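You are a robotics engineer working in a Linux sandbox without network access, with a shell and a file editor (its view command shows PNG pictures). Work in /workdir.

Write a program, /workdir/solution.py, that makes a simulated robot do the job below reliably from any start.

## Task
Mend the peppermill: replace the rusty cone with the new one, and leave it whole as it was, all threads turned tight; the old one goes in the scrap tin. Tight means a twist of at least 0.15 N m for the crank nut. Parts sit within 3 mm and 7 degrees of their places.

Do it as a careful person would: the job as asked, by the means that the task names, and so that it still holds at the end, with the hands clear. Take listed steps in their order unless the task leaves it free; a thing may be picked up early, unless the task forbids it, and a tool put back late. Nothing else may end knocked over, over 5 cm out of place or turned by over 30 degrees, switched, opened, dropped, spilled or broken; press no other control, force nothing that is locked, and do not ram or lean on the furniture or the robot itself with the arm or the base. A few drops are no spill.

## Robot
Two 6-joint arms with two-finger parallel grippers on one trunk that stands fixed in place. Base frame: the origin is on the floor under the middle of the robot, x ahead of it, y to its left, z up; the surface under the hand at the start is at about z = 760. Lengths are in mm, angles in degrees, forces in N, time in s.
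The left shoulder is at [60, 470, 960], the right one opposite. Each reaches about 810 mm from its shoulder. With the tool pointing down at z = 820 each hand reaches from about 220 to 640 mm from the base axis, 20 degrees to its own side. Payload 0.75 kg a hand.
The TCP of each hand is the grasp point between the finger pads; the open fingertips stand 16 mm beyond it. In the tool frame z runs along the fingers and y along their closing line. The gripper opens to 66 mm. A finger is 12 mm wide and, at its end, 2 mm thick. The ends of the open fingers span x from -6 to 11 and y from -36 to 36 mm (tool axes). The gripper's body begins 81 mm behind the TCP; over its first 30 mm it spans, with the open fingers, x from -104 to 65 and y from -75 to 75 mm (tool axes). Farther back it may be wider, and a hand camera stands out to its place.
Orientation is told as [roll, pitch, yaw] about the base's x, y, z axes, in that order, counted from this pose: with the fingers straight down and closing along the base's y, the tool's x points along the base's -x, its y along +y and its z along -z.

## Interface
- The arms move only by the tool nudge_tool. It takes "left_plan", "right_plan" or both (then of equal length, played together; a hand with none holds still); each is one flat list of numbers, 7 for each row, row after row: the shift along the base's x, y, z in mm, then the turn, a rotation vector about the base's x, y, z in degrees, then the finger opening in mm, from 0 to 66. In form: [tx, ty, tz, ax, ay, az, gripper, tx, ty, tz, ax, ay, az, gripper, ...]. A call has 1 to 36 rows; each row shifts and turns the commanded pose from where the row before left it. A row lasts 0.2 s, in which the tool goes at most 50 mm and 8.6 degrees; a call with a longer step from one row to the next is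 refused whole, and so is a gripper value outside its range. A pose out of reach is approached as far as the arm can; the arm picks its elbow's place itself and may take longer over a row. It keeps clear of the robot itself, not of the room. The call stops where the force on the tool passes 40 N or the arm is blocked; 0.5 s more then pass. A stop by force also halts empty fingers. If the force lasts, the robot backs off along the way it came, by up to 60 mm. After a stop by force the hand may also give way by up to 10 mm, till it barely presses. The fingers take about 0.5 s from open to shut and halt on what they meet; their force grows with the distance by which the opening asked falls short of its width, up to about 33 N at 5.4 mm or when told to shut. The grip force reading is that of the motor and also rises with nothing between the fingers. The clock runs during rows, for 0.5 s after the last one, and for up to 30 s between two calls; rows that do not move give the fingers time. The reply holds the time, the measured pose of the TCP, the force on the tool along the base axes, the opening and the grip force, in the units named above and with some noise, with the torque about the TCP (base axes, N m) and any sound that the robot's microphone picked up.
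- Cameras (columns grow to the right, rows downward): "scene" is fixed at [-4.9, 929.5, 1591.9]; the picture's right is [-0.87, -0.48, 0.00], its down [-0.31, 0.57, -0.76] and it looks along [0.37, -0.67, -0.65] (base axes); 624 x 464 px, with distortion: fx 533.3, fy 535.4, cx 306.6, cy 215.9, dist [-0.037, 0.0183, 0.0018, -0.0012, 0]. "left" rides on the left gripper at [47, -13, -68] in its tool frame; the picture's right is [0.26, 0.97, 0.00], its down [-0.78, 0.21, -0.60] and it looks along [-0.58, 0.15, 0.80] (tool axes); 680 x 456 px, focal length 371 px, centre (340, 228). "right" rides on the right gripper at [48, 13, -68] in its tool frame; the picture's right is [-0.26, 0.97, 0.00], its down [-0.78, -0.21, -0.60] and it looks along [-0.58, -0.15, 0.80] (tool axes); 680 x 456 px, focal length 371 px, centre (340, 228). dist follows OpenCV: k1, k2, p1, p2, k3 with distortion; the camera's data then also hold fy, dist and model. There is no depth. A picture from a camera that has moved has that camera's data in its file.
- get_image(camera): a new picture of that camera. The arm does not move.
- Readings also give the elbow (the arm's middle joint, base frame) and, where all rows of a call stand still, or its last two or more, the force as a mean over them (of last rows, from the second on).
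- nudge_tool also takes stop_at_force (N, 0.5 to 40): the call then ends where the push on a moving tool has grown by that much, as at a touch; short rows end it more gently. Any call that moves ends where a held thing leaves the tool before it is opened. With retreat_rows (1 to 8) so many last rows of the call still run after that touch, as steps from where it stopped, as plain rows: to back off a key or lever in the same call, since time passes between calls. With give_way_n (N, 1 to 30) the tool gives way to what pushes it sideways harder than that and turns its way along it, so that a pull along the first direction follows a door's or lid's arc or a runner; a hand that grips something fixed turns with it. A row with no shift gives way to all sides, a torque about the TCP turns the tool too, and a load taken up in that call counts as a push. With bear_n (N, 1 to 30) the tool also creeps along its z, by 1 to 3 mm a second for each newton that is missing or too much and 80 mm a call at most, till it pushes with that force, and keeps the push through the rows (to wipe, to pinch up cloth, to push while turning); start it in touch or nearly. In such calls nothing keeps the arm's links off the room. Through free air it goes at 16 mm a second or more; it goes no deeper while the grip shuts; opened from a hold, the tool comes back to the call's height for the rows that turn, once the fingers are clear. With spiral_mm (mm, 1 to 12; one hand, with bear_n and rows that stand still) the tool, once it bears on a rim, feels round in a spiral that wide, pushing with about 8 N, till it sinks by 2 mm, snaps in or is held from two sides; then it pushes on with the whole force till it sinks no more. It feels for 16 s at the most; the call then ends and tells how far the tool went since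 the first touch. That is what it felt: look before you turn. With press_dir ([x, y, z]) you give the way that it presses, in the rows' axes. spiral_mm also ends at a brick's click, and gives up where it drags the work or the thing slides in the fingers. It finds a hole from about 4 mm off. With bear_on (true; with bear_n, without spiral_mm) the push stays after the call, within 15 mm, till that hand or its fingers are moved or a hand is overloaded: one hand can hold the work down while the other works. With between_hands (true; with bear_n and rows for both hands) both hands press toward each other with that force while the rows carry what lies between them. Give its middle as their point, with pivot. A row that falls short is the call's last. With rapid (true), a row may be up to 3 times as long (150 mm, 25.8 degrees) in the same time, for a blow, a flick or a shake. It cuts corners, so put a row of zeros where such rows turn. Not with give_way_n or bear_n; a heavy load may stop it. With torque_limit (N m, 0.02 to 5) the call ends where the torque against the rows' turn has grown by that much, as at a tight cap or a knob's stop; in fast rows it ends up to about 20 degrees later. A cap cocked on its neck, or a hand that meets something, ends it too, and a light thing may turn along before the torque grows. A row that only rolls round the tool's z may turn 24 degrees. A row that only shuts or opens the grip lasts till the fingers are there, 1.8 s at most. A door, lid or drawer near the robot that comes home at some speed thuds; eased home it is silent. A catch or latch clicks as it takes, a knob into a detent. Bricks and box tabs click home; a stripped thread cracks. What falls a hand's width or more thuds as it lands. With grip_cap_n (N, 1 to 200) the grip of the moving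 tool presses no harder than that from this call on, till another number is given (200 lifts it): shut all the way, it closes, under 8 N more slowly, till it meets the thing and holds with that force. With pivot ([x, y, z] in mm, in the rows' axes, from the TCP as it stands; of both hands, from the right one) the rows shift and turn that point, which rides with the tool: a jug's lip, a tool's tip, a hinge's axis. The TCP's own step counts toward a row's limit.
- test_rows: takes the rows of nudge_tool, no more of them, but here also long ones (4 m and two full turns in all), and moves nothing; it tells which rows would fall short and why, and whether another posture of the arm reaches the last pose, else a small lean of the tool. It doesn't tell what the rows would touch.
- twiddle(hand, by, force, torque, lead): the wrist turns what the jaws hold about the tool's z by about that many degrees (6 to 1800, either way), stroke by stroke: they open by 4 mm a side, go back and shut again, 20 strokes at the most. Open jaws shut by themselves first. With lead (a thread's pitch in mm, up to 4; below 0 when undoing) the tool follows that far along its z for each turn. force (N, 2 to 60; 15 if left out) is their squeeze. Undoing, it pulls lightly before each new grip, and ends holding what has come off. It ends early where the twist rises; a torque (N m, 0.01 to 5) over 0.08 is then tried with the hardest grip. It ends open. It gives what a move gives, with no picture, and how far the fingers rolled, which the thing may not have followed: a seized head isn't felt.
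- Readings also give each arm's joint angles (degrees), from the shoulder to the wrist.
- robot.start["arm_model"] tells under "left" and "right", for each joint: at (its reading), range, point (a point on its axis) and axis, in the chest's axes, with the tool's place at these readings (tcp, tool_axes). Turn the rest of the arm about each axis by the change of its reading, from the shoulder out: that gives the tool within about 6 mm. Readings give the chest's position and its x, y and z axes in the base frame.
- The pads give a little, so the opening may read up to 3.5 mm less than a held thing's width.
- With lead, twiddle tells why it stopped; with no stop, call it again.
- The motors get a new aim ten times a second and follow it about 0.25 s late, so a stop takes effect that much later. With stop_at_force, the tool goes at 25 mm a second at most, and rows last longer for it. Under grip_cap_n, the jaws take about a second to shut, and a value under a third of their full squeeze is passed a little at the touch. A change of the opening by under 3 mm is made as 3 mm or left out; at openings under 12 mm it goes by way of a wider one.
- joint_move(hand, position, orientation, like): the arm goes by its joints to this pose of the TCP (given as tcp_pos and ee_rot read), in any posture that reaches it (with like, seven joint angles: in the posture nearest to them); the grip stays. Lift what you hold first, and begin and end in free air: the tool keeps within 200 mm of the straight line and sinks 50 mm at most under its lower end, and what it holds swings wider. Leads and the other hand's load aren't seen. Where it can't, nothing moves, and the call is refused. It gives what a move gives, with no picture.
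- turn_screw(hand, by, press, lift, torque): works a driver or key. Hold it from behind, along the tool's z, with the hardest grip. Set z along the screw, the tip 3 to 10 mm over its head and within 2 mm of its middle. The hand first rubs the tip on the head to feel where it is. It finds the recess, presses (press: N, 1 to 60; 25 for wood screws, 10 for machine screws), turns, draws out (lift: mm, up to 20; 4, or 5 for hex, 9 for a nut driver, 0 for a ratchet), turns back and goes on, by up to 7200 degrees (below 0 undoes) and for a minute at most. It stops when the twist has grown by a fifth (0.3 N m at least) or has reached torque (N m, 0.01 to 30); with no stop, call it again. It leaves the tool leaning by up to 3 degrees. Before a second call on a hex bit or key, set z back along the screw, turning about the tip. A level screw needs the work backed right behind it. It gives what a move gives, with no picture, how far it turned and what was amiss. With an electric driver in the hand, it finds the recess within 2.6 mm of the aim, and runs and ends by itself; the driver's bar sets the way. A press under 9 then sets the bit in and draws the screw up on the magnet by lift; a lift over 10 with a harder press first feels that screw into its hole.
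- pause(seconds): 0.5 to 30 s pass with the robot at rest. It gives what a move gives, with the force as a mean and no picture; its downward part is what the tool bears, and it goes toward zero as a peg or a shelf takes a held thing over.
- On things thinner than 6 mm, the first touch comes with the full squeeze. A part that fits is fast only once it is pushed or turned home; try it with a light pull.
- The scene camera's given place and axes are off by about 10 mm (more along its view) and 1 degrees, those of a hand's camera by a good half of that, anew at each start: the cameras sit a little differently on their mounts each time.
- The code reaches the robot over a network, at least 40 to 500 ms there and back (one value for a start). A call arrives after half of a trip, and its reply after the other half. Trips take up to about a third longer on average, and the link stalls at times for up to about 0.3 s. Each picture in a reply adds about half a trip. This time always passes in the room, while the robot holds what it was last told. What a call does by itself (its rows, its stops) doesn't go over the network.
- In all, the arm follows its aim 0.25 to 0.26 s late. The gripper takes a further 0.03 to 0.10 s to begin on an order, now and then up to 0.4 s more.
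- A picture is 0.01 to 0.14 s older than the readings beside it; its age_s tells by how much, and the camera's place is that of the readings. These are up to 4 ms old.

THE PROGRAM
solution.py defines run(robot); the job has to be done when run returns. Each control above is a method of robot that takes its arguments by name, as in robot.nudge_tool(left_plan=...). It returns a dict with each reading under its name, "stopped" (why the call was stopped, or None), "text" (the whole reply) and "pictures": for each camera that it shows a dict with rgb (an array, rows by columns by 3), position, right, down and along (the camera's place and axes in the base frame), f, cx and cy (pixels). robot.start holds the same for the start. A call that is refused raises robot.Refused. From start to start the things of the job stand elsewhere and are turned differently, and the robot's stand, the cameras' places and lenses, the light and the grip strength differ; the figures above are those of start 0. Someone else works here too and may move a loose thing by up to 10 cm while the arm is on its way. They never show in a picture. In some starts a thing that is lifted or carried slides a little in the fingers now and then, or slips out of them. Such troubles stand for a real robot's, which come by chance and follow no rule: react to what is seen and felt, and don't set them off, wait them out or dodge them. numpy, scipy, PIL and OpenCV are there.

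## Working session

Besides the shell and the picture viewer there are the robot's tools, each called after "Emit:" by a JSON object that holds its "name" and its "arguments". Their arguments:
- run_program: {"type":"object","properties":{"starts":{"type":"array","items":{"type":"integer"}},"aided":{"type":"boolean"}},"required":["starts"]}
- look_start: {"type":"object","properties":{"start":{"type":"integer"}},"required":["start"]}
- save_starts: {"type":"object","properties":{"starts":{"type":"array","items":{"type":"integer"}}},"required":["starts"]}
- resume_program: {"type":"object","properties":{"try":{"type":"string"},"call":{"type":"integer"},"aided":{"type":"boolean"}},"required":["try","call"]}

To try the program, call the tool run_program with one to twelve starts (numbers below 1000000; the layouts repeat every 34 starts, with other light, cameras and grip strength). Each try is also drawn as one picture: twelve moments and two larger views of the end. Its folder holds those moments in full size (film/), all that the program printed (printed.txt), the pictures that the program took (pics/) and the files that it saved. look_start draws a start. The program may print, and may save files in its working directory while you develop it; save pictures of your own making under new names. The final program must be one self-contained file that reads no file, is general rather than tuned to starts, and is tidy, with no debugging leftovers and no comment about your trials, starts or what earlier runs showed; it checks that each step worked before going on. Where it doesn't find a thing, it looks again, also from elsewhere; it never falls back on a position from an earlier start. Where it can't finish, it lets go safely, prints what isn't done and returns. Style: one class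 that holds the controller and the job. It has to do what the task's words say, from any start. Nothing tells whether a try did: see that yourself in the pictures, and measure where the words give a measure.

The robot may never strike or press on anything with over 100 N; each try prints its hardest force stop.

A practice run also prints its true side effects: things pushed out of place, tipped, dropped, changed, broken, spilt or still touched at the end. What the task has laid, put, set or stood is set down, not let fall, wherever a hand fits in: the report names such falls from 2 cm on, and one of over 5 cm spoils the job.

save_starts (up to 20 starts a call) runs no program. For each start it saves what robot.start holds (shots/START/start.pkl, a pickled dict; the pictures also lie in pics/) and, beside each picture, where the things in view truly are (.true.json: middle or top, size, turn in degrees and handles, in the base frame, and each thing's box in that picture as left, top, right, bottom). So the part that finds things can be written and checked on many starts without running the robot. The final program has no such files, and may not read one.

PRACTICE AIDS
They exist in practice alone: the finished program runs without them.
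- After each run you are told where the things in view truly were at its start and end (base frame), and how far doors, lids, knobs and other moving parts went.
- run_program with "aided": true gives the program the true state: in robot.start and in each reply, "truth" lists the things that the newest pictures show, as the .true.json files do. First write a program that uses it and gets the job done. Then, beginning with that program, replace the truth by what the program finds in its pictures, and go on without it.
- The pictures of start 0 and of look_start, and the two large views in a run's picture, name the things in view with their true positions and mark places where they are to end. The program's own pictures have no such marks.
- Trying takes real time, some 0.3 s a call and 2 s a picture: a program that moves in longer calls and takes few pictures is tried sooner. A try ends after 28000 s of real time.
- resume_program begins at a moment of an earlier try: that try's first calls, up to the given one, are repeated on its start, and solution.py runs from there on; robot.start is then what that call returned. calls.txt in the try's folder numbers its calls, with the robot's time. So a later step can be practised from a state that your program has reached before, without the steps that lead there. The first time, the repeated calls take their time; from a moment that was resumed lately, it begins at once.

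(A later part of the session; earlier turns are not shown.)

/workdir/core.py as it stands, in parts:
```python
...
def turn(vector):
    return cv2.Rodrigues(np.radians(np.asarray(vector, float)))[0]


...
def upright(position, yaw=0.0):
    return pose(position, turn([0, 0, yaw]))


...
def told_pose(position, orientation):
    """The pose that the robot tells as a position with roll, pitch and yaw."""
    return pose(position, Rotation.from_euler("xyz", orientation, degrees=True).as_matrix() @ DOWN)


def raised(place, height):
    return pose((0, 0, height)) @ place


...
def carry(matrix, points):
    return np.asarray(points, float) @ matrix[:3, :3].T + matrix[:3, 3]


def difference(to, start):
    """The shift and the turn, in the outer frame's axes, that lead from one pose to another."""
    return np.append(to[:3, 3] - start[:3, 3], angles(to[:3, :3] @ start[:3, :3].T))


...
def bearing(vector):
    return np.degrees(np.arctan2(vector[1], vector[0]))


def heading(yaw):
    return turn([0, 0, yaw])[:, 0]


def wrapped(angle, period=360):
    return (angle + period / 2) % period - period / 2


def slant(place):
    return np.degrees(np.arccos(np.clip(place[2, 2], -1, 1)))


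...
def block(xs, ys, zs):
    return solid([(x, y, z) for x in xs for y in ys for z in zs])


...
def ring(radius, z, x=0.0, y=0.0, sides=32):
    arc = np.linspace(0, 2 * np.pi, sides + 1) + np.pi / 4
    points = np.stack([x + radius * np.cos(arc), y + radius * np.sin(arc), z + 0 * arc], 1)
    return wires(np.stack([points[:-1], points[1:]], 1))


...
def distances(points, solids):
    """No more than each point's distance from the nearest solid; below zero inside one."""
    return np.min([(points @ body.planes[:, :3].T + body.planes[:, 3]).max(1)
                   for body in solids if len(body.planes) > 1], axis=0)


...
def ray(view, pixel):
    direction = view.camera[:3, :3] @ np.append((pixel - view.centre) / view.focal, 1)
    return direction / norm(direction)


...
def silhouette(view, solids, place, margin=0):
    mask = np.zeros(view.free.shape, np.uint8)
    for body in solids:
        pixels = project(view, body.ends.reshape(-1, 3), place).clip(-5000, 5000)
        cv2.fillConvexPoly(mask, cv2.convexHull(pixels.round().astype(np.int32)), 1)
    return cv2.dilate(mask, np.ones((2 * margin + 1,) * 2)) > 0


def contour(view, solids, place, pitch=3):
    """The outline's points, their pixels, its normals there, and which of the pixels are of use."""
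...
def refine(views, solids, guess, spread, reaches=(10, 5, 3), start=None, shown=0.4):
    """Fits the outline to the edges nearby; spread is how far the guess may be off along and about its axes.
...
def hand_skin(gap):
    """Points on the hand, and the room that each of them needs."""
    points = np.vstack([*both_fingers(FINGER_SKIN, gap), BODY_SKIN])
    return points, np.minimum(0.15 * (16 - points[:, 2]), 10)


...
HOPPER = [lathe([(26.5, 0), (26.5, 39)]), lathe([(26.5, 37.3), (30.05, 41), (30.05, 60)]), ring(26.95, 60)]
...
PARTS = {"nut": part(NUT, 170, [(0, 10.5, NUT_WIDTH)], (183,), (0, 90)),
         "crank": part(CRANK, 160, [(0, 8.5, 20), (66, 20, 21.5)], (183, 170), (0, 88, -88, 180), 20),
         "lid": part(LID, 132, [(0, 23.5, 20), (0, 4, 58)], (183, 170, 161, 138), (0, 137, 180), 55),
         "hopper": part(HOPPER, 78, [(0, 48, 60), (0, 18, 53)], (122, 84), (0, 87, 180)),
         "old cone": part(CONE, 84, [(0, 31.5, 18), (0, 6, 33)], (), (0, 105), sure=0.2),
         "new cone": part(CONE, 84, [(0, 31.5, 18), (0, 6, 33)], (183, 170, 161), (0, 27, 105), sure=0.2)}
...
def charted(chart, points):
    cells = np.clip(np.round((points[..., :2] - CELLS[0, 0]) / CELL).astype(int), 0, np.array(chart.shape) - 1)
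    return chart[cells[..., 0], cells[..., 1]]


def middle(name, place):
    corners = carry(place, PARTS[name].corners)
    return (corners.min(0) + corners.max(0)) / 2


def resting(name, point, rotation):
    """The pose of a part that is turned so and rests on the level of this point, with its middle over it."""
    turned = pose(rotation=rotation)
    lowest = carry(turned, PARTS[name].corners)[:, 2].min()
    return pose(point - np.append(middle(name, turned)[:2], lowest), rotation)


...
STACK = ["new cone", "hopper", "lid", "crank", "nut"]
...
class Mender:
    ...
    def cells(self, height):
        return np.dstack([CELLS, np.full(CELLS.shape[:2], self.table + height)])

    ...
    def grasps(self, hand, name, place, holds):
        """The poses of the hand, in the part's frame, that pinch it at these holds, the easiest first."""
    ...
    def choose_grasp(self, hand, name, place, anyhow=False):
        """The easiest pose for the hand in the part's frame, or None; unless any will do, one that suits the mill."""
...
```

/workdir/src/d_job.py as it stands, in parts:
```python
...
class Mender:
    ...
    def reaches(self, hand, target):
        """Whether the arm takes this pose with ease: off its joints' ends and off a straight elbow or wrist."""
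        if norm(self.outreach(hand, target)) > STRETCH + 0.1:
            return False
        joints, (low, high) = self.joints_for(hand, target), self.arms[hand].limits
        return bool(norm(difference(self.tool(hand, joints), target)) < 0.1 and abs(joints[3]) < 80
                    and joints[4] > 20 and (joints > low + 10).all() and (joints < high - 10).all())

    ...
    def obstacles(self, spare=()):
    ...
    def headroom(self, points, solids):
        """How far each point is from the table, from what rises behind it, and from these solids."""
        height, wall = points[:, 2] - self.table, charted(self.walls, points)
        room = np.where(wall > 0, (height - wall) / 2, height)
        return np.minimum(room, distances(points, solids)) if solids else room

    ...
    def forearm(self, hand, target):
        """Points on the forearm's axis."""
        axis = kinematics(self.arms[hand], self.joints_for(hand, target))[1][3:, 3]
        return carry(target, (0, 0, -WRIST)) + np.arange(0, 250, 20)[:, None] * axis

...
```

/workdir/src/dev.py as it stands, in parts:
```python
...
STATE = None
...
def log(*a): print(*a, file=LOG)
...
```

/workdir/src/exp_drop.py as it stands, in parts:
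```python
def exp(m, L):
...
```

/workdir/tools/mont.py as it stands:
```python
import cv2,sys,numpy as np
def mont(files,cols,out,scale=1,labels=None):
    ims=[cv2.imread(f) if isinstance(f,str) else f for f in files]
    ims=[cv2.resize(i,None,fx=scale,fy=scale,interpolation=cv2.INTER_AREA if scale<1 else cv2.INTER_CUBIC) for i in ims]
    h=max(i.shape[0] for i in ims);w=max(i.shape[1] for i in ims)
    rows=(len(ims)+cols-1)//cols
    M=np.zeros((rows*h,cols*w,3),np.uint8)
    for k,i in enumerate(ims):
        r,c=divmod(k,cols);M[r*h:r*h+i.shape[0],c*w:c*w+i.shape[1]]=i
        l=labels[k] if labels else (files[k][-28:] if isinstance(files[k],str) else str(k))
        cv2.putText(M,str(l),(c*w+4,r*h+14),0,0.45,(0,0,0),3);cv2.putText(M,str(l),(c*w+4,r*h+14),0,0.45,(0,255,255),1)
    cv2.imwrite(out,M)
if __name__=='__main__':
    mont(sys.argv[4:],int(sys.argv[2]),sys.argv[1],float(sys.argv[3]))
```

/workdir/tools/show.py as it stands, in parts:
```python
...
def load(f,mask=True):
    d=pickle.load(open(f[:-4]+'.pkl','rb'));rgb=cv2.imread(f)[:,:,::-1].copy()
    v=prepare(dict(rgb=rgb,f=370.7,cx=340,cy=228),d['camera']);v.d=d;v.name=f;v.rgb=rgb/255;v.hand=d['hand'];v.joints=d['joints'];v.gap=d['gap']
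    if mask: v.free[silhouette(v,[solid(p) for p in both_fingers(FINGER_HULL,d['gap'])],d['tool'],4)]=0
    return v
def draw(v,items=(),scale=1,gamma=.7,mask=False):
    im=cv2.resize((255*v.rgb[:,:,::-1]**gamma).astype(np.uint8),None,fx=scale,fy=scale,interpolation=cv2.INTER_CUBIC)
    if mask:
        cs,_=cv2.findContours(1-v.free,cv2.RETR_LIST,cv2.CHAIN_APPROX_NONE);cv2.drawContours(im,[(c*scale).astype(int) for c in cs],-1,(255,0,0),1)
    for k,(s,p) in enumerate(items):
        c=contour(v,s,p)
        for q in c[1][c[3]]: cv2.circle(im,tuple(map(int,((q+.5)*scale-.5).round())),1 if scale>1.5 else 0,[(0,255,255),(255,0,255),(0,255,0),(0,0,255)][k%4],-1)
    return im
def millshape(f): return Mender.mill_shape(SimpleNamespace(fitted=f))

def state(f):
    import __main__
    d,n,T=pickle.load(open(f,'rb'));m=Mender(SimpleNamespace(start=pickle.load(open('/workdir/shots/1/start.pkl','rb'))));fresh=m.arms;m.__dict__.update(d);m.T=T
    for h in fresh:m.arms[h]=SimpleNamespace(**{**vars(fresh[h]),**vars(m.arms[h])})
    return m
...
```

View /workdir/v/a.png

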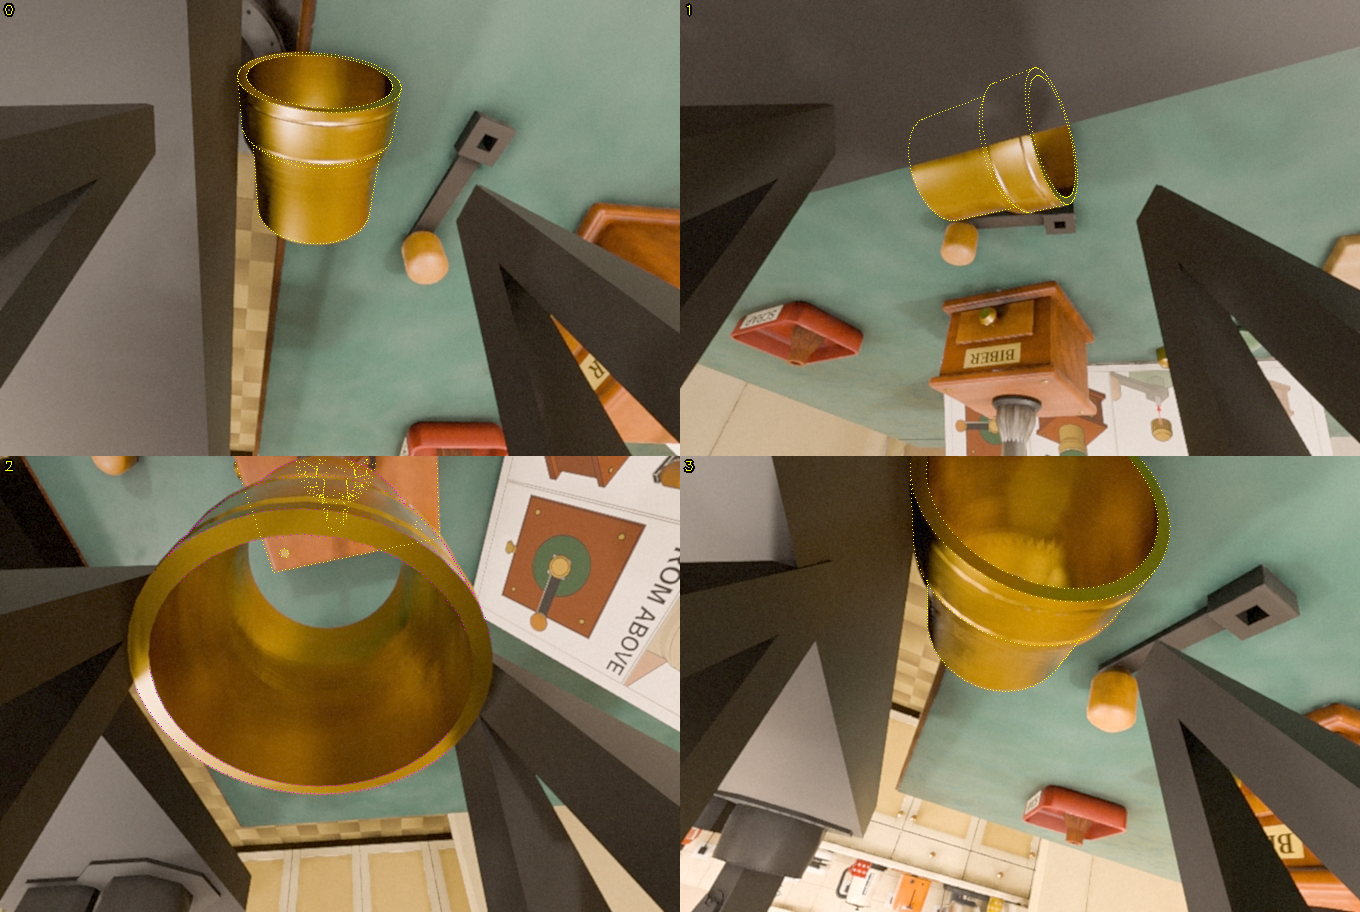

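```bash
cd /workdir; ls shots/29/pics runs/037_start29/film | head -30; python3 tools/mont.py v/a.png 2 1 shots/29/pics/000_scene.png shots/3/pics/000_scene.png $(ls runs/037_start29/film/* | sed -n '2p;8p')
```

```text
runs/037_start29/film:
00_0s.png
01_50s.png
02_116s.png
03_205s.png
04_327s.png
05_529s.png
06_734s.png
07_953s.png
08_1176s.png
09_1456s.png
10_1796s.png
11_2154s.png

shots/29/pics:
000_left.json
000_left.png
000_left.true.json
000_right.json
000_right.png
000_right.true.json
000_scene.json
000_scene.png
000_scene.true.json
```

View /workdir/v/a.png

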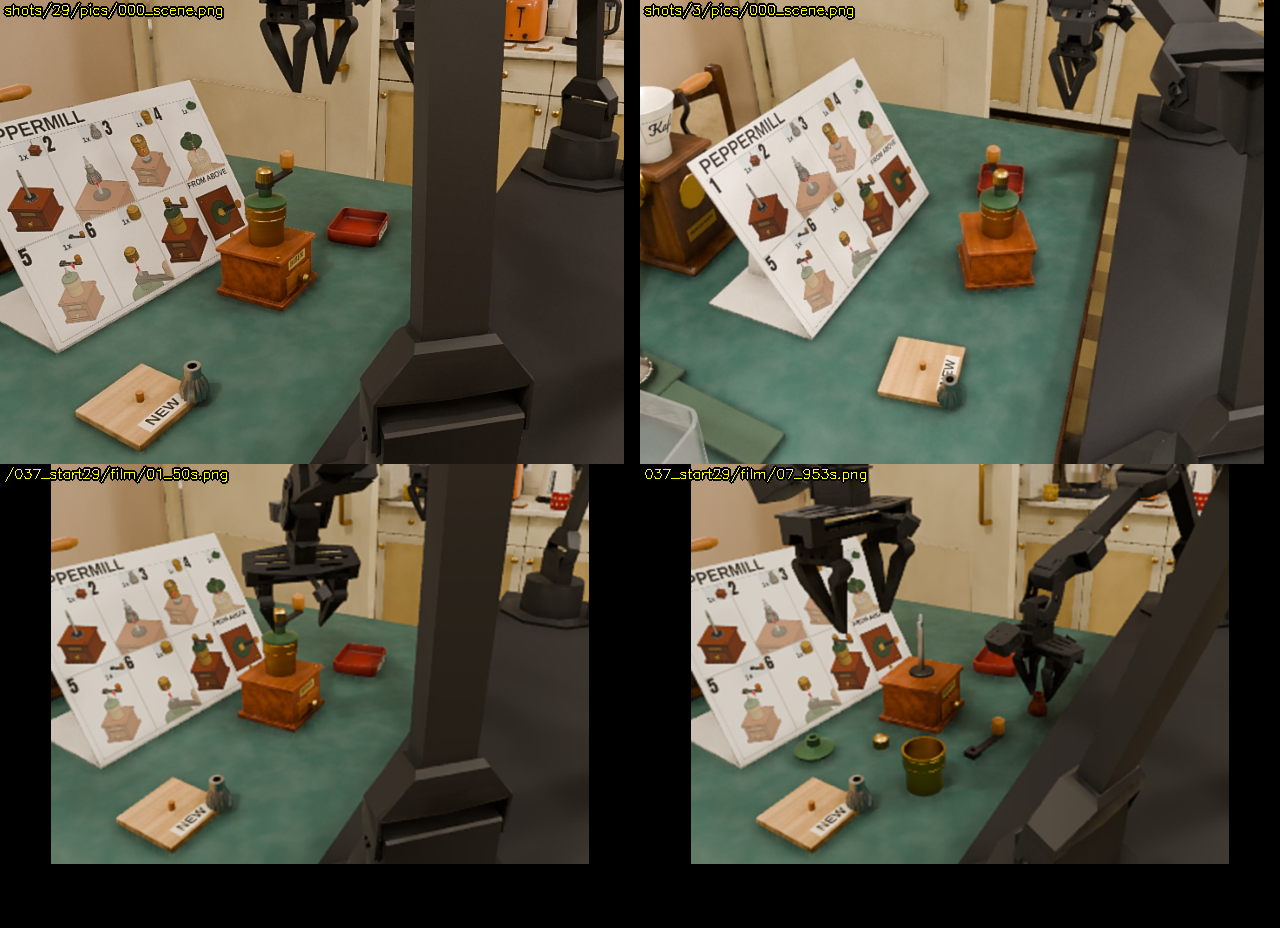

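```bash
cd /workdir; cat > /tmp/x.py <<'E'
import sys; sys.path.insert(0,'/workdir/tools')
from show import *
def pl(n,px):
    v=load('runs/037_start29/v%03d.png'%n); e=v.camera[:3,3]
    for p in px:
        d=ray(v,np.array(p,float)); print(n,p,'eye',e,[ (z,(e+d*(z-e[2])/d[2])[:2].round()) for z in (880,850,820,790)])
pl(641,[(187,10),(212,440),(241,10),(230,440)])
pl(643,[(140,190),(670,50)])
pl(758,[(77,10),(85,95),(238,150),(212,360)])
s=pickle.load(open('shots/29/start.pkl','rb')); print(s['chest position'], s['arm_model']['left']['point'])
E
python3 /tmp/x.py; python3 - <<'E'
import pickle
for k in range(0,34,4):
    try: s=pickle.load(open('/workdir/shots/%d/start.pkl'%k,'rb')); print(k,s['chest position'],s['arm_model']['left']['point'][:2])
    except Exception as e: print(k,e)
E
```

```text
641 (187, 10) eye [212.75 219.4  933.22] [(880, array([196., 211.])), (850, array([186., 206.])), (820, array([176., 201.])), (790, array([167., 196.]))]
641 (212, 440) eye [212.75 219.4  933.22] [(880, array([198.,  97.])), (850, array([190.,  28.])), (820, array([182., -41.])), (790, array([ 174., -110.]))]
641 (241, 10) eye [212.75 219.4  933.22] [(880, array([202., 212.])), (850, array([196., 208.])), (820, array([190., 204.])), (790, array([184., 200.]))]
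641 (230, 440) eye [212.75 219.4  933.22] [(880, array([204.,  98.])), (850, array([199.,  29.])), (820, array([194., -39.])), (790, array([ 189., -108.]))]
643 (140, 190) eye [118.06 209.96 926.17] [(880, array([150., 157.])), (850, array([170., 123.])), (820, array([191.,  88.])), (790, array([211.,  54.]))]
643 (670, 50) eye [118.06 209.96 926.17] [(880, array([149., 237.])), (850, array([169., 255.])), (820, array([189., 272.])), (790, array([208., 290.]))]
758 (77, 10) eye [208.05 234.   869.52] [(880, array([216., 245.])), (850, array([193., 214.])), (820, array([169., 183.])), (790, array([145., 152.]))]
758 (85, 95) eye [208.05 234.   869.52] [(880, array([217., 249.])), (850, array([191., 205.])), (820, array([166., 161.])), (790, array([140., 117.]))]
758 (238, 150) eye [208.05 234.   869.52] [(880, array([210., 249.])), (850, array([204., 207.])), (820, array([198., 165.])), (790, array([193., 123.]))]
758 (212, 360) eye [208.05 234.   869.52] [(880, array([206., 327.])), (850, array([213.,  61.])), (820, array([ 220., -205.])), (790, array([ 227., -471.]))]
[-0.1, -0.2, 960.1] [[60.0, 470.0, -48.1], [60.0, 470.0, 0.0], [60.0, 470.0, 0.0], [121.0, 397.4, 290.8], [247.5, 246.9, 328.0], [310.7, 171.7, 346.6], [309.2, 173.4, 241.9]]
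0 [-0.0, -0.0, 959.9] [[60.0, 470.0, -48.0], [60.0, 470.0, 0.0]]
4 [0.1, 0.0, 960.0] [[60.0, 470.0, -48.1], [60.0, 470.0, 0.0]]
8 [0.1, 0.0, 960.1] [[60.0, 470.0, -48.1], [60.0, 470.0, 0.0]]
12 [0.1, -0.1, 960.1] [[60.0, 470.0, -48.1], [60.0, 470.0, 0.0]]
16 [-0.1, 0.0, 960.1] [[60.0, 470.0, -48.0], [60.0, 470.0, 0.0]]
20 [-0.1, 0.1, 960.0] [[60.0, 470.0, -48.0], [60.0, 470.0, 0.0]]
24 [-0.1, -0.3, 960.3] [[60.0, 470.0, -48.1], [60.0, 470.0, 0.0]]
28 [0.0, 0.1, 960.0] [[60.0, 470.0, -48.0], [60.0, 470.0, 0.0]]
32 [-0.1, -0.0, 960.0] [[60.0, 470.0, -48.0], [60.0, 470.0, 0.0]]
```

```bash
cd /workdir; grep -v "aimed\|lowered\|moments\|closed" runs/037_start27/log.txt | cut -c1-150 | awk '/INJECTED|left the tool/{c++} c>=1' | head -60
```

```text
#69 INJECTED DROP new cone at [-39.4 235.3  17.8]
#72 TROUBLE injected drop
== saved 72  16:36:25
#78 mill  0.52 [-0.3 -0.4  0.3 -0.1 -0.   0. ]
== saved 78 {'old cone': 0.0, 'hopper': 0.0, 'lid': 0.0, 'crank': 0.0, 'nut': 0.0} 16:36:37
#81 mill  0.74 [ 0.5 -0.1 -0.4  0.1  0.1  0. ]
#86 mill  0.69 [-0.4  0.6 -0.1  0.1  0.1  0.1]
#86 shaft nut 0.53 [ 0.2 -0.  -0.6  0.2 -0.1  0. ]
#91 nut  -0.62 err [-0.2  0.1 -0.9  0.1  0.1  0. ] F [0.4, 0.9, 0.5] gap 22.5
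#97 mill  0.74 [-0.3  0.2 -0.4  0.1  0.1 -0.1]
#97 shaft nut 0.49 [ 0.1 -0.1 -0.6  0.1  0.1 -0. ]
#101 nut  -0.58 err [ 0.2 -0.1  0.3 -0.  -0.  -0.2] F [2.5, -2.8, 0.3] gap 21.7
#107 mill  0.64 [ 0.5  0.6  0.2  0.1 -0.1 -0.1]
#107 shaft nut 0.45 [ 0.1  0.   0.7  0.4 -0.  -0. ]
#110 nut  0.70 err [ 0.9 -0.1 -1.7  0.1 -0.2 -0.3] F [5.4, -4.4, 1.8] gap 22.1
#116 mill  0.59 [ 0.2 -0.  -0.2 -0.  -0.3  0.1]
#116 shaft nut 0.48 [-0.2 -0.2 -0.3  0.4 -0.6  0. ]
#121 nut  -0.30 err [ 1.1 -0.   0.7  0.2 -0.4 -0.1] F [3.2, -4.4, 1.0] gap 21.8
#127 mill  0.61 [ 0.8  0.5 -0.1 -0.2 -0.3  0.3]
#127 shaft nut 0.46 [-0.2 -0.4  0.3  1.  -0.2  0. ]
#134 nut  0.25 err [-0.4 -0.1 -1.5  0.3 -0.3 -0.2] F [1.6, -1.2, 0.3] gap 21.4
#140 mill  0.61 [ 0.4  0.3  0.3 -0.2 -0.3  0.5]
#140 shaft nut 0.46 [-0.1 -0.5  1.1  0.2 -0.6  0. ]
#145 nut  1.11 err [-0.2 -0.2 -0.7  0.3 -0.2 -0.2] F [1.6, -0.5, -0.1] gap 21.2
#151 mill  0.62 [ 0.9 -0.1 -0.1 -0.2 -0.4  0.2]
#151 shaft nut 0.44 [ 0.  -0.5  2.1  0.9 -0.1 -0. ]
#156 nut  2.07 err [-0.9 -0.  -0.9  0.4  0.1  0.1] F [-3.1, 1.9, -0.5] gap 21.2
#162 mill  0.67 [ 0.8 -0.7 -0.  -0.3 -0.4 -0. ]
#162 shaft nut 0.43 [ 0.1 -0.6  3.2  0.4 -0.  -0. ]
#172 nut  3.23 err [-0.2  0.  -1.7 -0.   0.1  0.1] F [-2.6, 2.4, -0.2] gap 21.2
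#178 mill  0.61 [ 0.8 -0.8 -0.1 -0.3 -0.4  0.1]
#178 shaft nut 0.46 [ 0.  -0.6  3.7  0.5 -0.1 -0.1]
#183 nut  3.66 err [-0.3  0.   0.2 -0.   0.1  0.1] F [0.7, -0.6, -0.1] gap 21.4
#189 mill  0.62 [ 1.5 -0.8 -0.2 -0.2 -0.3 -0.1]
#189 shaft nut 0.40 [ 0.  -0.6  4.9  0.2 -0.2 -0. ]
#192 nut  4.90 err [-0.1 -0.2 -1.2 -0.3 -0.2 -0.1] F [5.4, -4.4, 0.4] gap 21.2
#198 mill  0.64 [ 0.4 -0.7 -0.  -0.2 -0.3 -0. ]
#198 shaft nut 0.46 [-0.2 -0.3  5.7 -0.3 -0.4  0. ]
#200 nut  5.66 err [ 0.3  0.2 -0.2  0.2 -0.   0.3] F [0.8, 0.5, 0.2] gap 21.4
#206 mill  0.64 [ 1.2 -0.4  0.3 -0.2 -0.3  0.1]
#206 shaft nut 0.44 [ 0.  -0.6  5.3  0.3  0.1  0. ]
#208 nut  5.25 err [ 0.5  0.2  0.7  0.1 -0.1  0. ] F [-0.8, 0.4, -0.6] gap 21.4
== saved 215 {'old cone': 0.0, 'hopper': 0.0, 'lid': 0.0, 'crank': 0.0, 'nut': 6.0} 16:44:20
#218 mill  0.80 [ 0.2 -1.2  0.5 -0.1 -0.  -0.1]
#225 mill  0.78 [ 0.2 -0.1 -0.  -0.1 -0.  -0. ]
#227 grip nut 0.65 [ 0.8 -0.3 -0.7  0.3  0.3  0.1]
#229 grip nut 0.58 [ 0.1 -0.1  0.1 -0.7 -0.7 -0.1]
#232 down nut 0.00 err [ 0.7  0.5 -2.  -0.1 -0.1 -0. ] F [-4.5, 1.6, 3.3] gap 21.3
== saved 235 {'old cone': 0.0, 'hopper': 0.0, 'lid': 0.0, 'crank': 0.0} 16:45:11
#238 mill  0.81 [-0.2 -0.4 -0.1 -0.1 -0.1 -0.1]
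#247 mill  0.76 [-0.6  0.8 -0.1 -0.1 -0.1  0.4]
#249 grip crank 0.55 [ 0.6 -0.7 -0.5  8.2  4.8  0. ]
#251 grip crank 0.50 [-0.  -0.1  0.1 -0.7  0.1  0.1]
#254 down crank 0.00 err [ 1.5 -1.  -1.  -0.2 -0.4 -0.2] F [0.2, -0.1, 4.2] gap 19.2
== saved 257 {'old cone': 0.0, 'hopper': 0.0, 'lid': 0.0} 16:46:05
#260 mill  0.59 [-0.1  0.2 -0.2 -0.   0.  -0.1]
#272 mill  0.75 [-0.3  0.5 -0.3 -0.1 -0.1 -0.2]
#274 grip lid 0.68 [-0.2  0.6 -0.1  0.1 -0.  -0. ]
#276 grip lid 0.64 [ 0.1 -0.  -0.  -0.  -0.1  0.1]
#279 down lid 0.00 err [ 1.1  0.3 -0.9  0.  -0.2  0.2] F [-1.1, 1.5, 4.0] gap 18.6
```

```bash
cd /workdir; L=$(grep -n "cannot get at" runs/037_start27/log.txt | head -1 | cut -d: -f1); sed -n "$((L-22)),$((L+30))p" runs/037_start27/log.txt | cut -c1-170 | grep -v "closed\|aimed\|lowered"
```

```text
#510 mill  0.65 [ 0.2 -0.3 -0.8  0.2 -0.1  0. ]
#523 shaft crank 0.55 [ 0.  -0.3  0.6  8.1  5.4 -0.1]
#523 mill  0.60 [ 0.4  0.6  0.4  0.  -0.3  0.1]
#523 shaft crank 0.54 [ 0.2 -0.3  1.   8.3  5.6 -0.2]
== saved 523 {'new cone': 0.0, 'hopper': 0.0, 'lid': 0.0, 'crank': 0.0} 16:58:05
#528 examine nut 0.59 [533.2 196.7 758.8] yaw -89 tilt 0
#531 hover nut 0.57 [533.3 197.  758.7] yaw -89 tilt 0
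#544 grip nut 0.58 [-1.7  1.7 -0.1  0.6  0.  -0. ]
  #545 nudge_tool ['heard: thud', 'stopped in row 6 (left hand): the held thing left the tool; the commanded pose is now the measured one']
#546 TROUBLE stopped in row 6 (left hand): the held thing left the tool; the commanded pose is now the measured one
== saved 546  16:58:54
#552 mill  0.53 [ 0.6 -0.4  0.2 -0.2 -0.3 -0.1]
== saved 552 {'new cone': 0.0, 'hopper': 0.0, 'lid': 0.0, 'crank': 0.0} 16:59:05
#557 examine nut 0.04 [520.6 175.  759.8] yaw -0 tilt 3
#567 examine nut 0.41 [499.  106.3 770.6] yaw 142 tilt 93
#571 examine nut 0.24 [467.  369.9 769.5] yaw -12 tilt 95
#583 examine nut 0.37 [498.9 106.2 770.9] yaw 143 tilt 91
#587 examine nut 0.31 [468.7 364.8 788.3] yaw -106 tilt 108
#591 examine nut 0.25 [456.4 335.9 772.1] yaw 164 tilt 97
#591 TROUBLE the hand cannot get at the nut
== saved 591  17:01:04
#595 mill  0.52 [ 0.8 -0.2 -0.2 -0.1 -0.3  0. ]
== saved 595 {'new cone': 0.0, 'hopper': 0.0, 'lid': 0.0, 'crank': 0.0} 17:01:11
#600 examine nut 0.38 [498.8 106.1 771.3] yaw 142 tilt 92
#610 examine nut 0.37 [502.9 108.1 764.2] yaw -1 tilt 30
#614 examine nut 0.25 [511.9 300.6 777.6] yaw -16 tilt 80
#618 examine nut 0.13 [512.9 348.5 757.4] yaw -1 tilt 8
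#630 examine nut 0.37 [499.5 105.7 769.5] yaw 142 tilt 92
#634 examine nut 0.23 [453.4 315.4 766.8] yaw 161 tilt 78
#638 examine nut 0.31 [469.  365.1 787. ] yaw -106 tilt 109
#638 TROUBLE the hand cannot get at the nut
== saved 638  17:02:25
#642 mill  0.51 [ 0.4 -0.8  0.1 -0.2 -0.3 -0. ]
== saved 642 {'new cone': 0.0, 'hopper': 0.0, 'lid': 0.0, 'crank': 0.0} 17:02:30
#647 examine nut 0.38 [499.  106.  771.1] yaw 142 tilt 93
#657 examine nut 0.38 [499.3 105.8 770.1] yaw 143 tilt 92
#661 examine nut 0.13 [515.  292.4 777.3] yaw 165 tilt 69
#665 examine nut 0.14 [512.5 348.  757.8] yaw 1 tilt 9
#677 examine nut 0.28 [466.1 376.9 775.2] yaw -20 tilt 82
#681 examine nut 0.30 [468.6 362.2 786.5] yaw -106 tilt 108
#681 TROUBLE the hand cannot get at the nut
== saved 681  17:03:38
#685 mill  0.52 [ 0.9 -0.6 -0.  -0.2 -0.2 -0. ]
== saved 685 {'new cone': 0.0, 'hopper': 0.0, 'lid': 0.0, 'crank': 0.0} 17:03:43
#690 examine nut 0.37 [499.3 105.4 770.3] yaw 143 tilt 92
#700 examine nut 0.40 [499.  105.8 771.1] yaw 143 tilt 93
#704 examine nut 0.17 [529.1 311.9 772.2] yaw -15 tilt 94
#708 examine nut 0.14 [512.8 348.6 758. ] yaw -0 tilt 9
#720 examine nut 0.38 [498.7 106.  771.5] yaw 142 tilt 92
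#724 examine nut 0.30 [468.7 363.8 787.1] yaw -106 tilt 109
```

```bash
cd /workdir; python3 tools/mont.py v/a.png 2 1 runs/037_start27/v565.png runs/037_start27/v567.png runs/037_start27/v561.png runs/037_start27/v587.png
```

```text
(no output)
```

View /workdir/v/a.png

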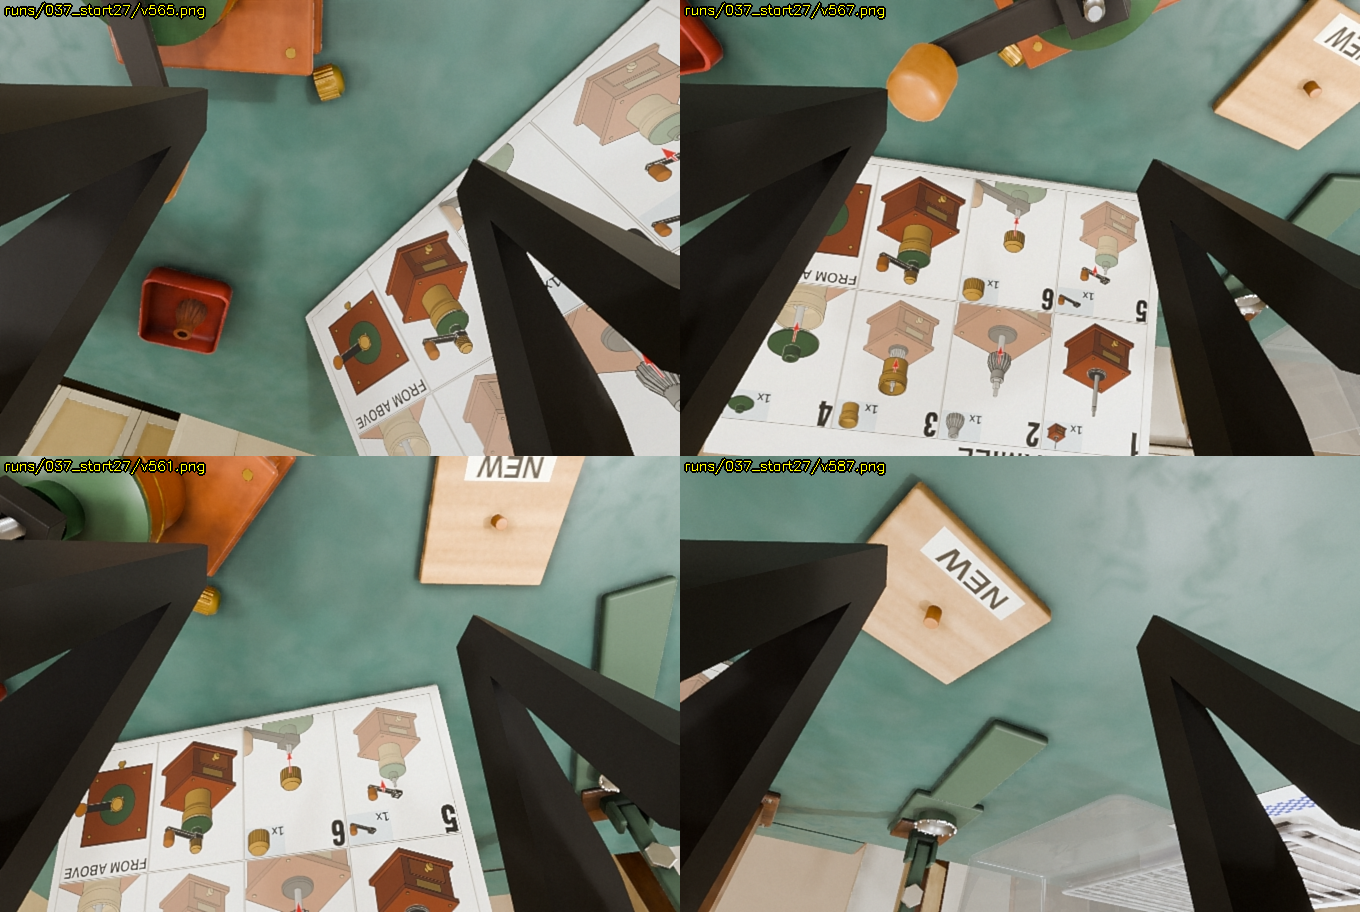

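```bash
cd /workdir; cat > /tmp/x.py <<'E'
import sys,time; sys.path.insert(0,'/workdir/tools')
from show import *
import glob
for r in sorted(glob.glob('runs/03[457]_start*')):
    for f in sorted(glob.glob(r+'/v*.pkl')):
        d=pickle.load(open(f,'rb'))
        if d['held']=='hopper' and 'new cone' in d['fitted'] and norm((d['tool']-d['mill'])[:2,3])<30:
            t=d['tool']; m=d['mill']; rad=bearing(m[:2,3]-(60,470))
            n=f[-7:-4]; sc=[l.split()[2] for l in open(r+'/log.txt') if l.startswith('#%d mill'%int(n))]
            print(f,'swing %.0f'%wrapped(bearing(t[:,1])-90-rad),'lean %.0f'%(180-slant(t)),'fwd %.2f'%(t[:3,2]@heading(bearing(t[:,1])-90)),'millyaw %.0f'%wrapped(bearing(m[:,0])-(bearing(t[:,1])-90),90),sc)
m=state('runs/037_start27/state_591.pkl')
for h in ('left','right'):
    t=time.time();g=m.choose_grasp(h,'nut',m.places['nut'],True);print(h,time.time()-t,None if g is None else (180-slant(g),180-slant(m.places['nut']@g)))
E
python3 /tmp/x.py
```

```text
runs/034_start12/v441.pkl swing 1 lean 0 fwd 0.00 millyaw 31 ['0.48']
runs/034_start13/v401.pkl swing 0 lean 0 fwd 0.00 millyaw 29 ['0.36']
runs/034_start15/v394.pkl swing 0 lean 0 fwd 0.00 millyaw 26 ['0.51']
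runs/034_start16/v527.pkl swing 1 lean 0 fwd -0.00 millyaw 19 ['0.67']
runs/034_start9/v487.pkl swing -1 lean 0 fwd -0.00 millyaw 23 ['0.46']
runs/035_start17/v386.pkl swing 0 lean 0 fwd 0.00 millyaw 38 ['0.56']
runs/035_start18/v431.pkl swing -0 lean 3 fwd 0.06 millyaw -20 ['0.42']
runs/035_start19/v461.pkl swing -0 lean 0 fwd 0.01 millyaw -39 ['0.44']
runs/035_start20/v436.pkl swing -44 lean 2 fwd 0.03 millyaw -7 ['0.53']
runs/035_start21/v412.pkl swing -0 lean 0 fwd -0.00 millyaw 41 ['0.44']
runs/035_start22/v410.pkl swing 44 lean 1 fwd 0.01 millyaw -14 ['0.48']
runs/035_start23/v406.pkl swing 90 lean 1 fwd -0.00 millyaw 34 ['0.50']
runs/037_start24/v464.pkl swing 135 lean 0 fwd -0.00 millyaw 13 ['0.55']
runs/037_start26/v406.pkl swing -0 lean 1 fwd 0.01 millyaw -37 ['0.46']
runs/037_start27/v447.pkl swing 0 lean 1 fwd -0.01 millyaw -14 ['0.69']
runs/037_start29/v528.pkl swing -67 lean 4 fwd 0.07 millyaw 28 ['0.08']
runs/037_start29/v571.pkl swing -66 lean 5 fwd 0.08 millyaw 27 ['0.10']
runs/037_start29/v602.pkl swing -64 lean 4 fwd 0.07 millyaw 25 ['0.12']
runs/037_start30/v485.pkl swing -66 lean 4 fwd 0.07 millyaw 37 ['0.48']
left 0.1486515998840332 None
right 0.15433025360107422 None
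```

```bash
cd /workdir; cat > /tmp/x.py <<'E'
import sys,time; sys.path.insert(0,'/workdir/tools')
from show import *
from collections import Counter
m=state('runs/037_start27/state_591.pkl')
name='nut';place=m.places[name];print(carry(inv(m.mill),middle(name,place)), bearing(m.mill[:,0]))
solids=m.obstacles([name])
for h in ('left','right'):
    C=Counter();best=[]
    for g in m.grasps(h,name,place,PARTS[name].holds):
        t=place@g;pts,need=hand_skin(40)
        a=min((m.headroom(carry(p,pts),solids)-need).min() for p in (t,raised(t,35)))
        r=all(m.reaches(h,p) for p in (t,raised(t,35)))
        f=m.headroom(m.forearm(h,t),solids).min() if r else 0
        C[(a>=0,r,f>32)]+=1
        if r: best.append((round(a,1),round(f),round(180-slant(g)),round(180-slant(t))))
    print(h,C,sorted(best)[::-1][:6])
E
python3 /tmp/x.py; cat tools/map.py
```

```text
[76.76 63.49  9.34] -57.18187349999332
left Counter({(np.False_, False, False): 79, (np.False_, True, np.True_): 18, (np.False_, True, np.False_): 11}) [(np.float64(-9.0), 83, 60, 34), (np.float64(-11.7), 83, 60, 34), (np.float64(-13.1), 105, 45, 52), (np.float64(-15.3), 88, 60, 40), (np.float64(-19.4), 64, 70, 24), (np.float64(-21.8), 105, 45, 52)]
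right Counter({(np.False_, False, False): 110}) []
# map.py STATE fitted(0/1) name tilt ... : where can a part be grasped
from show import *
import time
f=sys.argv[1]; m=state(f); m.places={}; 
A=m.arms['left']; t=pointing((400,300,800),-20); print(m.forearm('left',t)[[0,-1]])
ims=[];rng=np.random.default_rng(0)
for spec in sys.argv[2:]:
    name,tilt=spec.split(':'); tilt=int(tilt)
    far=upright((300,900,m.table))
    m.places={k:far for k in STACK[STACK.index(name):]}
    im=np.dstack([np.clip(m.room*1,0,60)]*2+[m.walls*.9]).astype(np.uint8); im=cv2.resize(im,None,fx=3,fy=3,interpolation=0); n=np.zeros(3,int)
    for p in m.cells(0)[::5,::5][m.room[::5,::5]>6]:
        if norm(p[:2]-m.mill[:2,3])>300 or p[1]<40: continue
        pl=resting(name,p,turn([0,0,rng.uniform(0,360)])@turn([tilt,0,0]))
        if distances(carry(pl,PARTS[name].corners),m.obstacles()).min()<5 or charted(m.room,carry(pl,PARTS[name].corners)).min()<4: continue
        k=0 if m.choose_grasp('left',name,pl) is not None else 1 if m.choose_grasp('left',name,pl,True) is not None else 2; n[k]+=1
        cv2.circle(im,tuple(int(x) for x in((p[:2]-CELLS[0,0])*3/4)[::-1]),4,[(0,255,0),(0,255,255),(0,0,255)][k],-1)
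    print(spec,n,flush=True); ims.append(im[::-1,::-1][60:,150:650].copy())
mont(ims,3,'v/a.png',1,sys.argv[2:])
```

```bash
cd /workdir; cat > tools/cover.py <<'E'
# cover.py STATE...: share of landing places from which a part can be had
from show import *
import core,time
from collections import Counter
skin=core.hand_skin
for f in sys.argv[1:]:
    m=state(f); rng=np.random.default_rng(0); far=upright((300,1900,m.table))
    for name,tilt in (('nut',90),('crank',88),('lid',137),('hopper',87),('new cone',105)):
        C=Counter()
        base={k:far for k in STACK[STACK.index(name):]}
        pts=m.cells(0)[m.room>4]; w=np.exp(-.5*(norm(pts[:,:2]-m.mill[:2,3]-(-30,110),axis=1)/100)**2)
        for p in pts[rng.choice(len(pts),70,p=w/w.sum())]:
            m.places=dict(base)
            pl=resting(name,p,turn([0,0,rng.uniform(0,360)])@turn([tilt,0,0]))
            if distances(carry(pl,PARTS[name].corners),m.obstacles()).min()<0 or charted(m.room,carry(pl,PARTS[name].corners)).min()<2: continue
            if m.choose_grasp('left',name,pl,True) is not None: C['left']+=1; continue
            core.hand_skin=lambda g:(skin(g)[0],skin(g)[1]*.3-1)
            a=m.choose_grasp('left',name,pl,True) is not None
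            core.hand_skin=skin
            b=m.choose_grasp('right',name,pl,True) is not None
            m.places={k:far for k in STACK}
            c=m.choose_grasp('left',name,pl,True) is not None
            C['tight'*a+'+right'*b+'+strip'*c or 'none']+=1
        print(f[5:16],name,dict(C),flush=True)
E
(timeout 550 python3 tools/cover.py runs/037_start27/state_552.pkl > /tmp/c1.txt 2>&1 &  timeout 550 python3 tools/cover.py $(ls runs/037_start29/state_* | tail -1) $(ls runs/037_start26/state_* | tail -1) > /tmp/c2.txt 2>&1; wait); cat /tmp/c1.txt /tmp/c2.txt
```

```text
037_start27 nut {'left': 46, 'tight': 5, '+right': 1, 'none': 6}
037_start27 crank {'none': 35}
037_start27 lid {'none': 39}
037_start27 hopper {'none': 30}
037_start27 new cone {'none': 49}
037_start29 nut {'left': 63, 'none': 2}
037_start29 crank {'left': 43, 'tight': 3, 'none': 5}
037_start29 lid {'left': 51, 'tight+right': 1}
037_start29 hopper {'left': 47, 'tight': 1}
037_start29 new cone {'none': 58}
037_start26 nut {'none': 61}
037_start26 crank {'none': 41}
037_start26 lid {'none': 49}
037_start26 hopper {'none': 38}
037_start26 new cone {'none': 56}
```

```bash
cd /workdir; sed -i 's/        C=Counter()/        C=Counter(); m.fitted={k:0 for k in STACK[:STACK.index(name)]}/' tools/cover.py
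(timeout 570 python3 tools/cover.py runs/037_start27/state_552.pkl $(ls runs/035_start20/state_* | tail -1) $(ls runs/035_start17/state_* | tail -1) > /tmp/c1.txt 2>&1 &  timeout 570 python3 tools/cover.py $(ls runs/037_start29/state_* | tail -1) $(ls runs/037_start26/state_* | tail -1) $(ls runs/034_start13/state_* | tail -1) > /tmp/c2.txt 2>&1; wait); cat /tmp/c1.txt /tmp/c2.txt
```

```text
037_start27 nut {'left': 46, 'tight': 5, '+right': 1, 'none': 6}
037_start27 crank {'left': 22, 'none': 8, 'tight': 4, '+right': 1}
037_start27 lid {'left': 38, 'tight+right': 1}
037_start27 hopper {'left': 30}
037_start27 new cone {'left': 48, 'tight': 1}
035_start20 nut {'left': 45, 'none': 6, 'tight': 9, '+right': 1, '+strip': 1}
035_start20 crank {'none': 1, 'left': 36, 'tight': 1}
035_start20 lid {'left': 40}
035_start20 hopper {'left': 27}
035_start20 new cone {'left': 48, '+right': 1, 'none': 2, 'tight': 1}
035_start17 nut {'left': 53, 'none': 4, 'tight': 2, 'tight+strip': 3}
035_start17 crank {'left': 32, 'none': 2, 'tight': 1}
035_start17 lid {'left': 50}
035_start17 hopper {'left': 46, '+right': 2}
035_start17 new cone {'left': 51, 'none': 5, 'tight': 1, '+right': 1}
037_start29 nut {'left': 63, 'none': 2}
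037_start29 crank {'left': 43, 'tight': 3, 'none': 5}
037_start29 lid {'left': 51, 'tight+right': 1}
037_start29 hopper {'left': 47, 'tight': 1}
037_start29 new cone {'none': 3, 'left': 53, 'tight': 1, '+right': 1}
037_start26 nut {'left': 43, 'none': 10, 'tight': 7, '+right': 1}
037_start26 crank {'left': 36, 'tight': 3, 'none': 2}
037_start26 lid {'left': 47, 'tight': 1, 'none': 1}
037_start26 hopper {'left': 38}
037_start26 new cone {'left': 55, 'tight': 1}
034_start13 nut {'left': 54, 'none': 5, '+strip': 1, 'tight': 1}
034_start13 crank {'left': 36, 'none': 4, 'tight': 2}
034_start13 lid {'left': 40, 'tight': 2}
034_start13 hopper {'left': 39}
034_start13 new cone {'left': 54, 'tight': 2, 'none': 1, 'tight+right': 1}
```

```bash
cd /workdir; cat > /tmp/x.py <<'E'
import sys,time; sys.path.insert(0,'/workdir/tools')
from show import *
C=pickle.load(open('runs/037_start29/calls.pkl','rb'))
for n,k,a,r in C:
    if 'meet the robot' in r['text']:
        t=told_pose(r['left_tcp_pos'],r['left_ee_rot']);pts=carry(t,hand_skin(r['left_finger_gap'])[0])
        d=distances(pts,[block((-150,170),(-620,620),(788,836))]);print(n,r['left_tcp_pos'],r['left_ee_rot'],r['left_finger_gap'],d.min(),pts[d.argmin()],hand_skin(66)[0][d.argmin()])
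E
python3 /tmp/x.py; grep -l "meet the robot" runs/*/log.txt
```

```text
759 [216.4, 173.5, 841.2] [-10.5, -25.6, -75.4] 65.8 5.94826496592043 [175.95 172.83 835.68] [ 11.  -38.6   8. ]
807 [217.5, 173.4, 838.2] [-11.4, -25.5, -74.6] 65.8 4.1141054865063325 [173.65 177.21 840.11] [ 13.  -42.2   0. ]
857 [214.3, 172.0, 844.4] [-4.3, -16.1, -79.5] 66.1 4.145119251593201 [174.15 173.87 836.47] [ 11.  -38.6   8. ]
runs/037_start29/log.txt
```

```bash
cd /workdir; cp -r src src_bak_037; cat > /tmp/x.py <<'E'
import sys,time; sys.path.insert(0,'/workdir/tools')
from show import *
F='034_start12/v441 034_start13/v401 034_start15/v394 034_start16/v527 034_start9/v487 035_start17/v386 035_start18/v431 035_start19/v461 035_start20/v436 035_start21/v412 035_start22/v410 037_start26/v406 037_start29/v528 037_start29/v571 037_start29/v602 037_start30/v485'.split()
ims=[]
for f in F:
    v=load('runs/'+f+'.png');d=v.d;P=d['tool']@d['grip']
    P=refine([v],HOPPER,P,(1.5,1.5,2,4,4,3))[1]
    sh=millshape(d['fitted']); f0=v.free.copy()
    v.free[silhouette(v,HOPPER,P,4)]=0
    n0=contour(v,sh,d['mill'])[3]
    s0,p0=refine([v],sh,d['mill'],(3,3,1.5,.4,.4,2),shown=.1)
    v.free|=(silhouette(v,[ring(21,0)],P)&silhouette(v,[ring(25,60)],P))&(f0>0)
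    s1,p1=refine([v],sh,d['mill'],(3,3,1.5,.4,.4,2),shown=.1)
    print(f,n0.sum(),len(n0),contour(v,sh,d['mill'])[3].sum(),'%.2f %.2f'%(s0,s1),difference(p0,d['mill'])[[0,1,2,5]],difference(p1,d['mill'])[[0,1,2,5]])
    ims.append(draw(v,[(sh,p1)],mask=True))
mont([ims[k] for k in (0,1,5,6,13,15)],3,'v/a.png',.7)
E
python3 /tmp/x.py
```

```text
034_start12/v441 161 664 202 0.48 0.54 [-0.11 -0.2   0.5  -0.12] [-0.32 -0.17  0.16 -0.18]
034_start13/v401 35 617 130 0.36 0.55 [-0.12 -0.25  0.56  0.46] [-0.3  -0.26  0.81 -0.19]
034_start15/v394 160 651 191 0.51 0.54 [-0.37  0.29  0.91 -0.14] [-0.62  0.45  0.64 -0.35]
034_start16/v527 53 627 128 0.66 0.66 [-0.63  0.12  0.76  0.21] [-0.74  0.14  0.44 -0.06]
034_start9/v487 203 677 203 0.46 0.46 [0.01 0.3  1.31 0.36] [0.01 0.3  1.31 0.36]
035_start17/v386 67 631 158 0.56 0.59 [-0.23 -0.14  0.34  0.07] [-0.3  -0.17  0.29 -0.25]
035_start18/v431 243 658 255 0.42 0.41 [-0.86  0.05  0.16 -0.92] [-0.99  0.25  0.32 -0.72]
035_start19/v461 227 657 256 0.44 0.47 [-1.01  0.78  1.31  0.01] [-1.06  0.84  1.19  0.04]
035_start20/v436 131 645 163 0.53 0.58 [-1.07 -0.44  0.64 -0.19] [-1.04 -0.41  0.38 -0.13]
035_start21/v412 220 670 240 0.44 0.46 [-0.18  0.35  0.74 -0.05] [-0.38  0.45  0.7  -0.16]
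035_start22/v410 194 652 227 0.48 0.52 [-0.63  0.25  0.51 -0.4 ] [-0.78  0.3   0.55 -0.26]
037_start26/v406 190 616 225 0.46 0.51 [ 0.44  0.35  0.93 -0.06] [ 0.33  0.33  0.99 -0.16]
037_start29/v528 21 648 61 0.24 0.75 [0.43 0.18 0.02 0.1 ] [ 0.53 -0.09  0.   -0.02]
037_start29/v571 23 643 53 0.25 0.62 [ 0.36  0.41 -0.04 -0.09] [ 0.44 -0.05 -0.17 -0.06]
037_start29/v602 32 647 59 0.31 0.66 [ 0.62 -0.69 -0.06 -0.36] [ 0.55 -0.26 -0.23 -0.12]
037_start30/v485 235 756 235 0.48 0.48 [ 0.14 -0.19  0.1  -0.01] [ 0.14 -0.19  0.1  -0.01]
```

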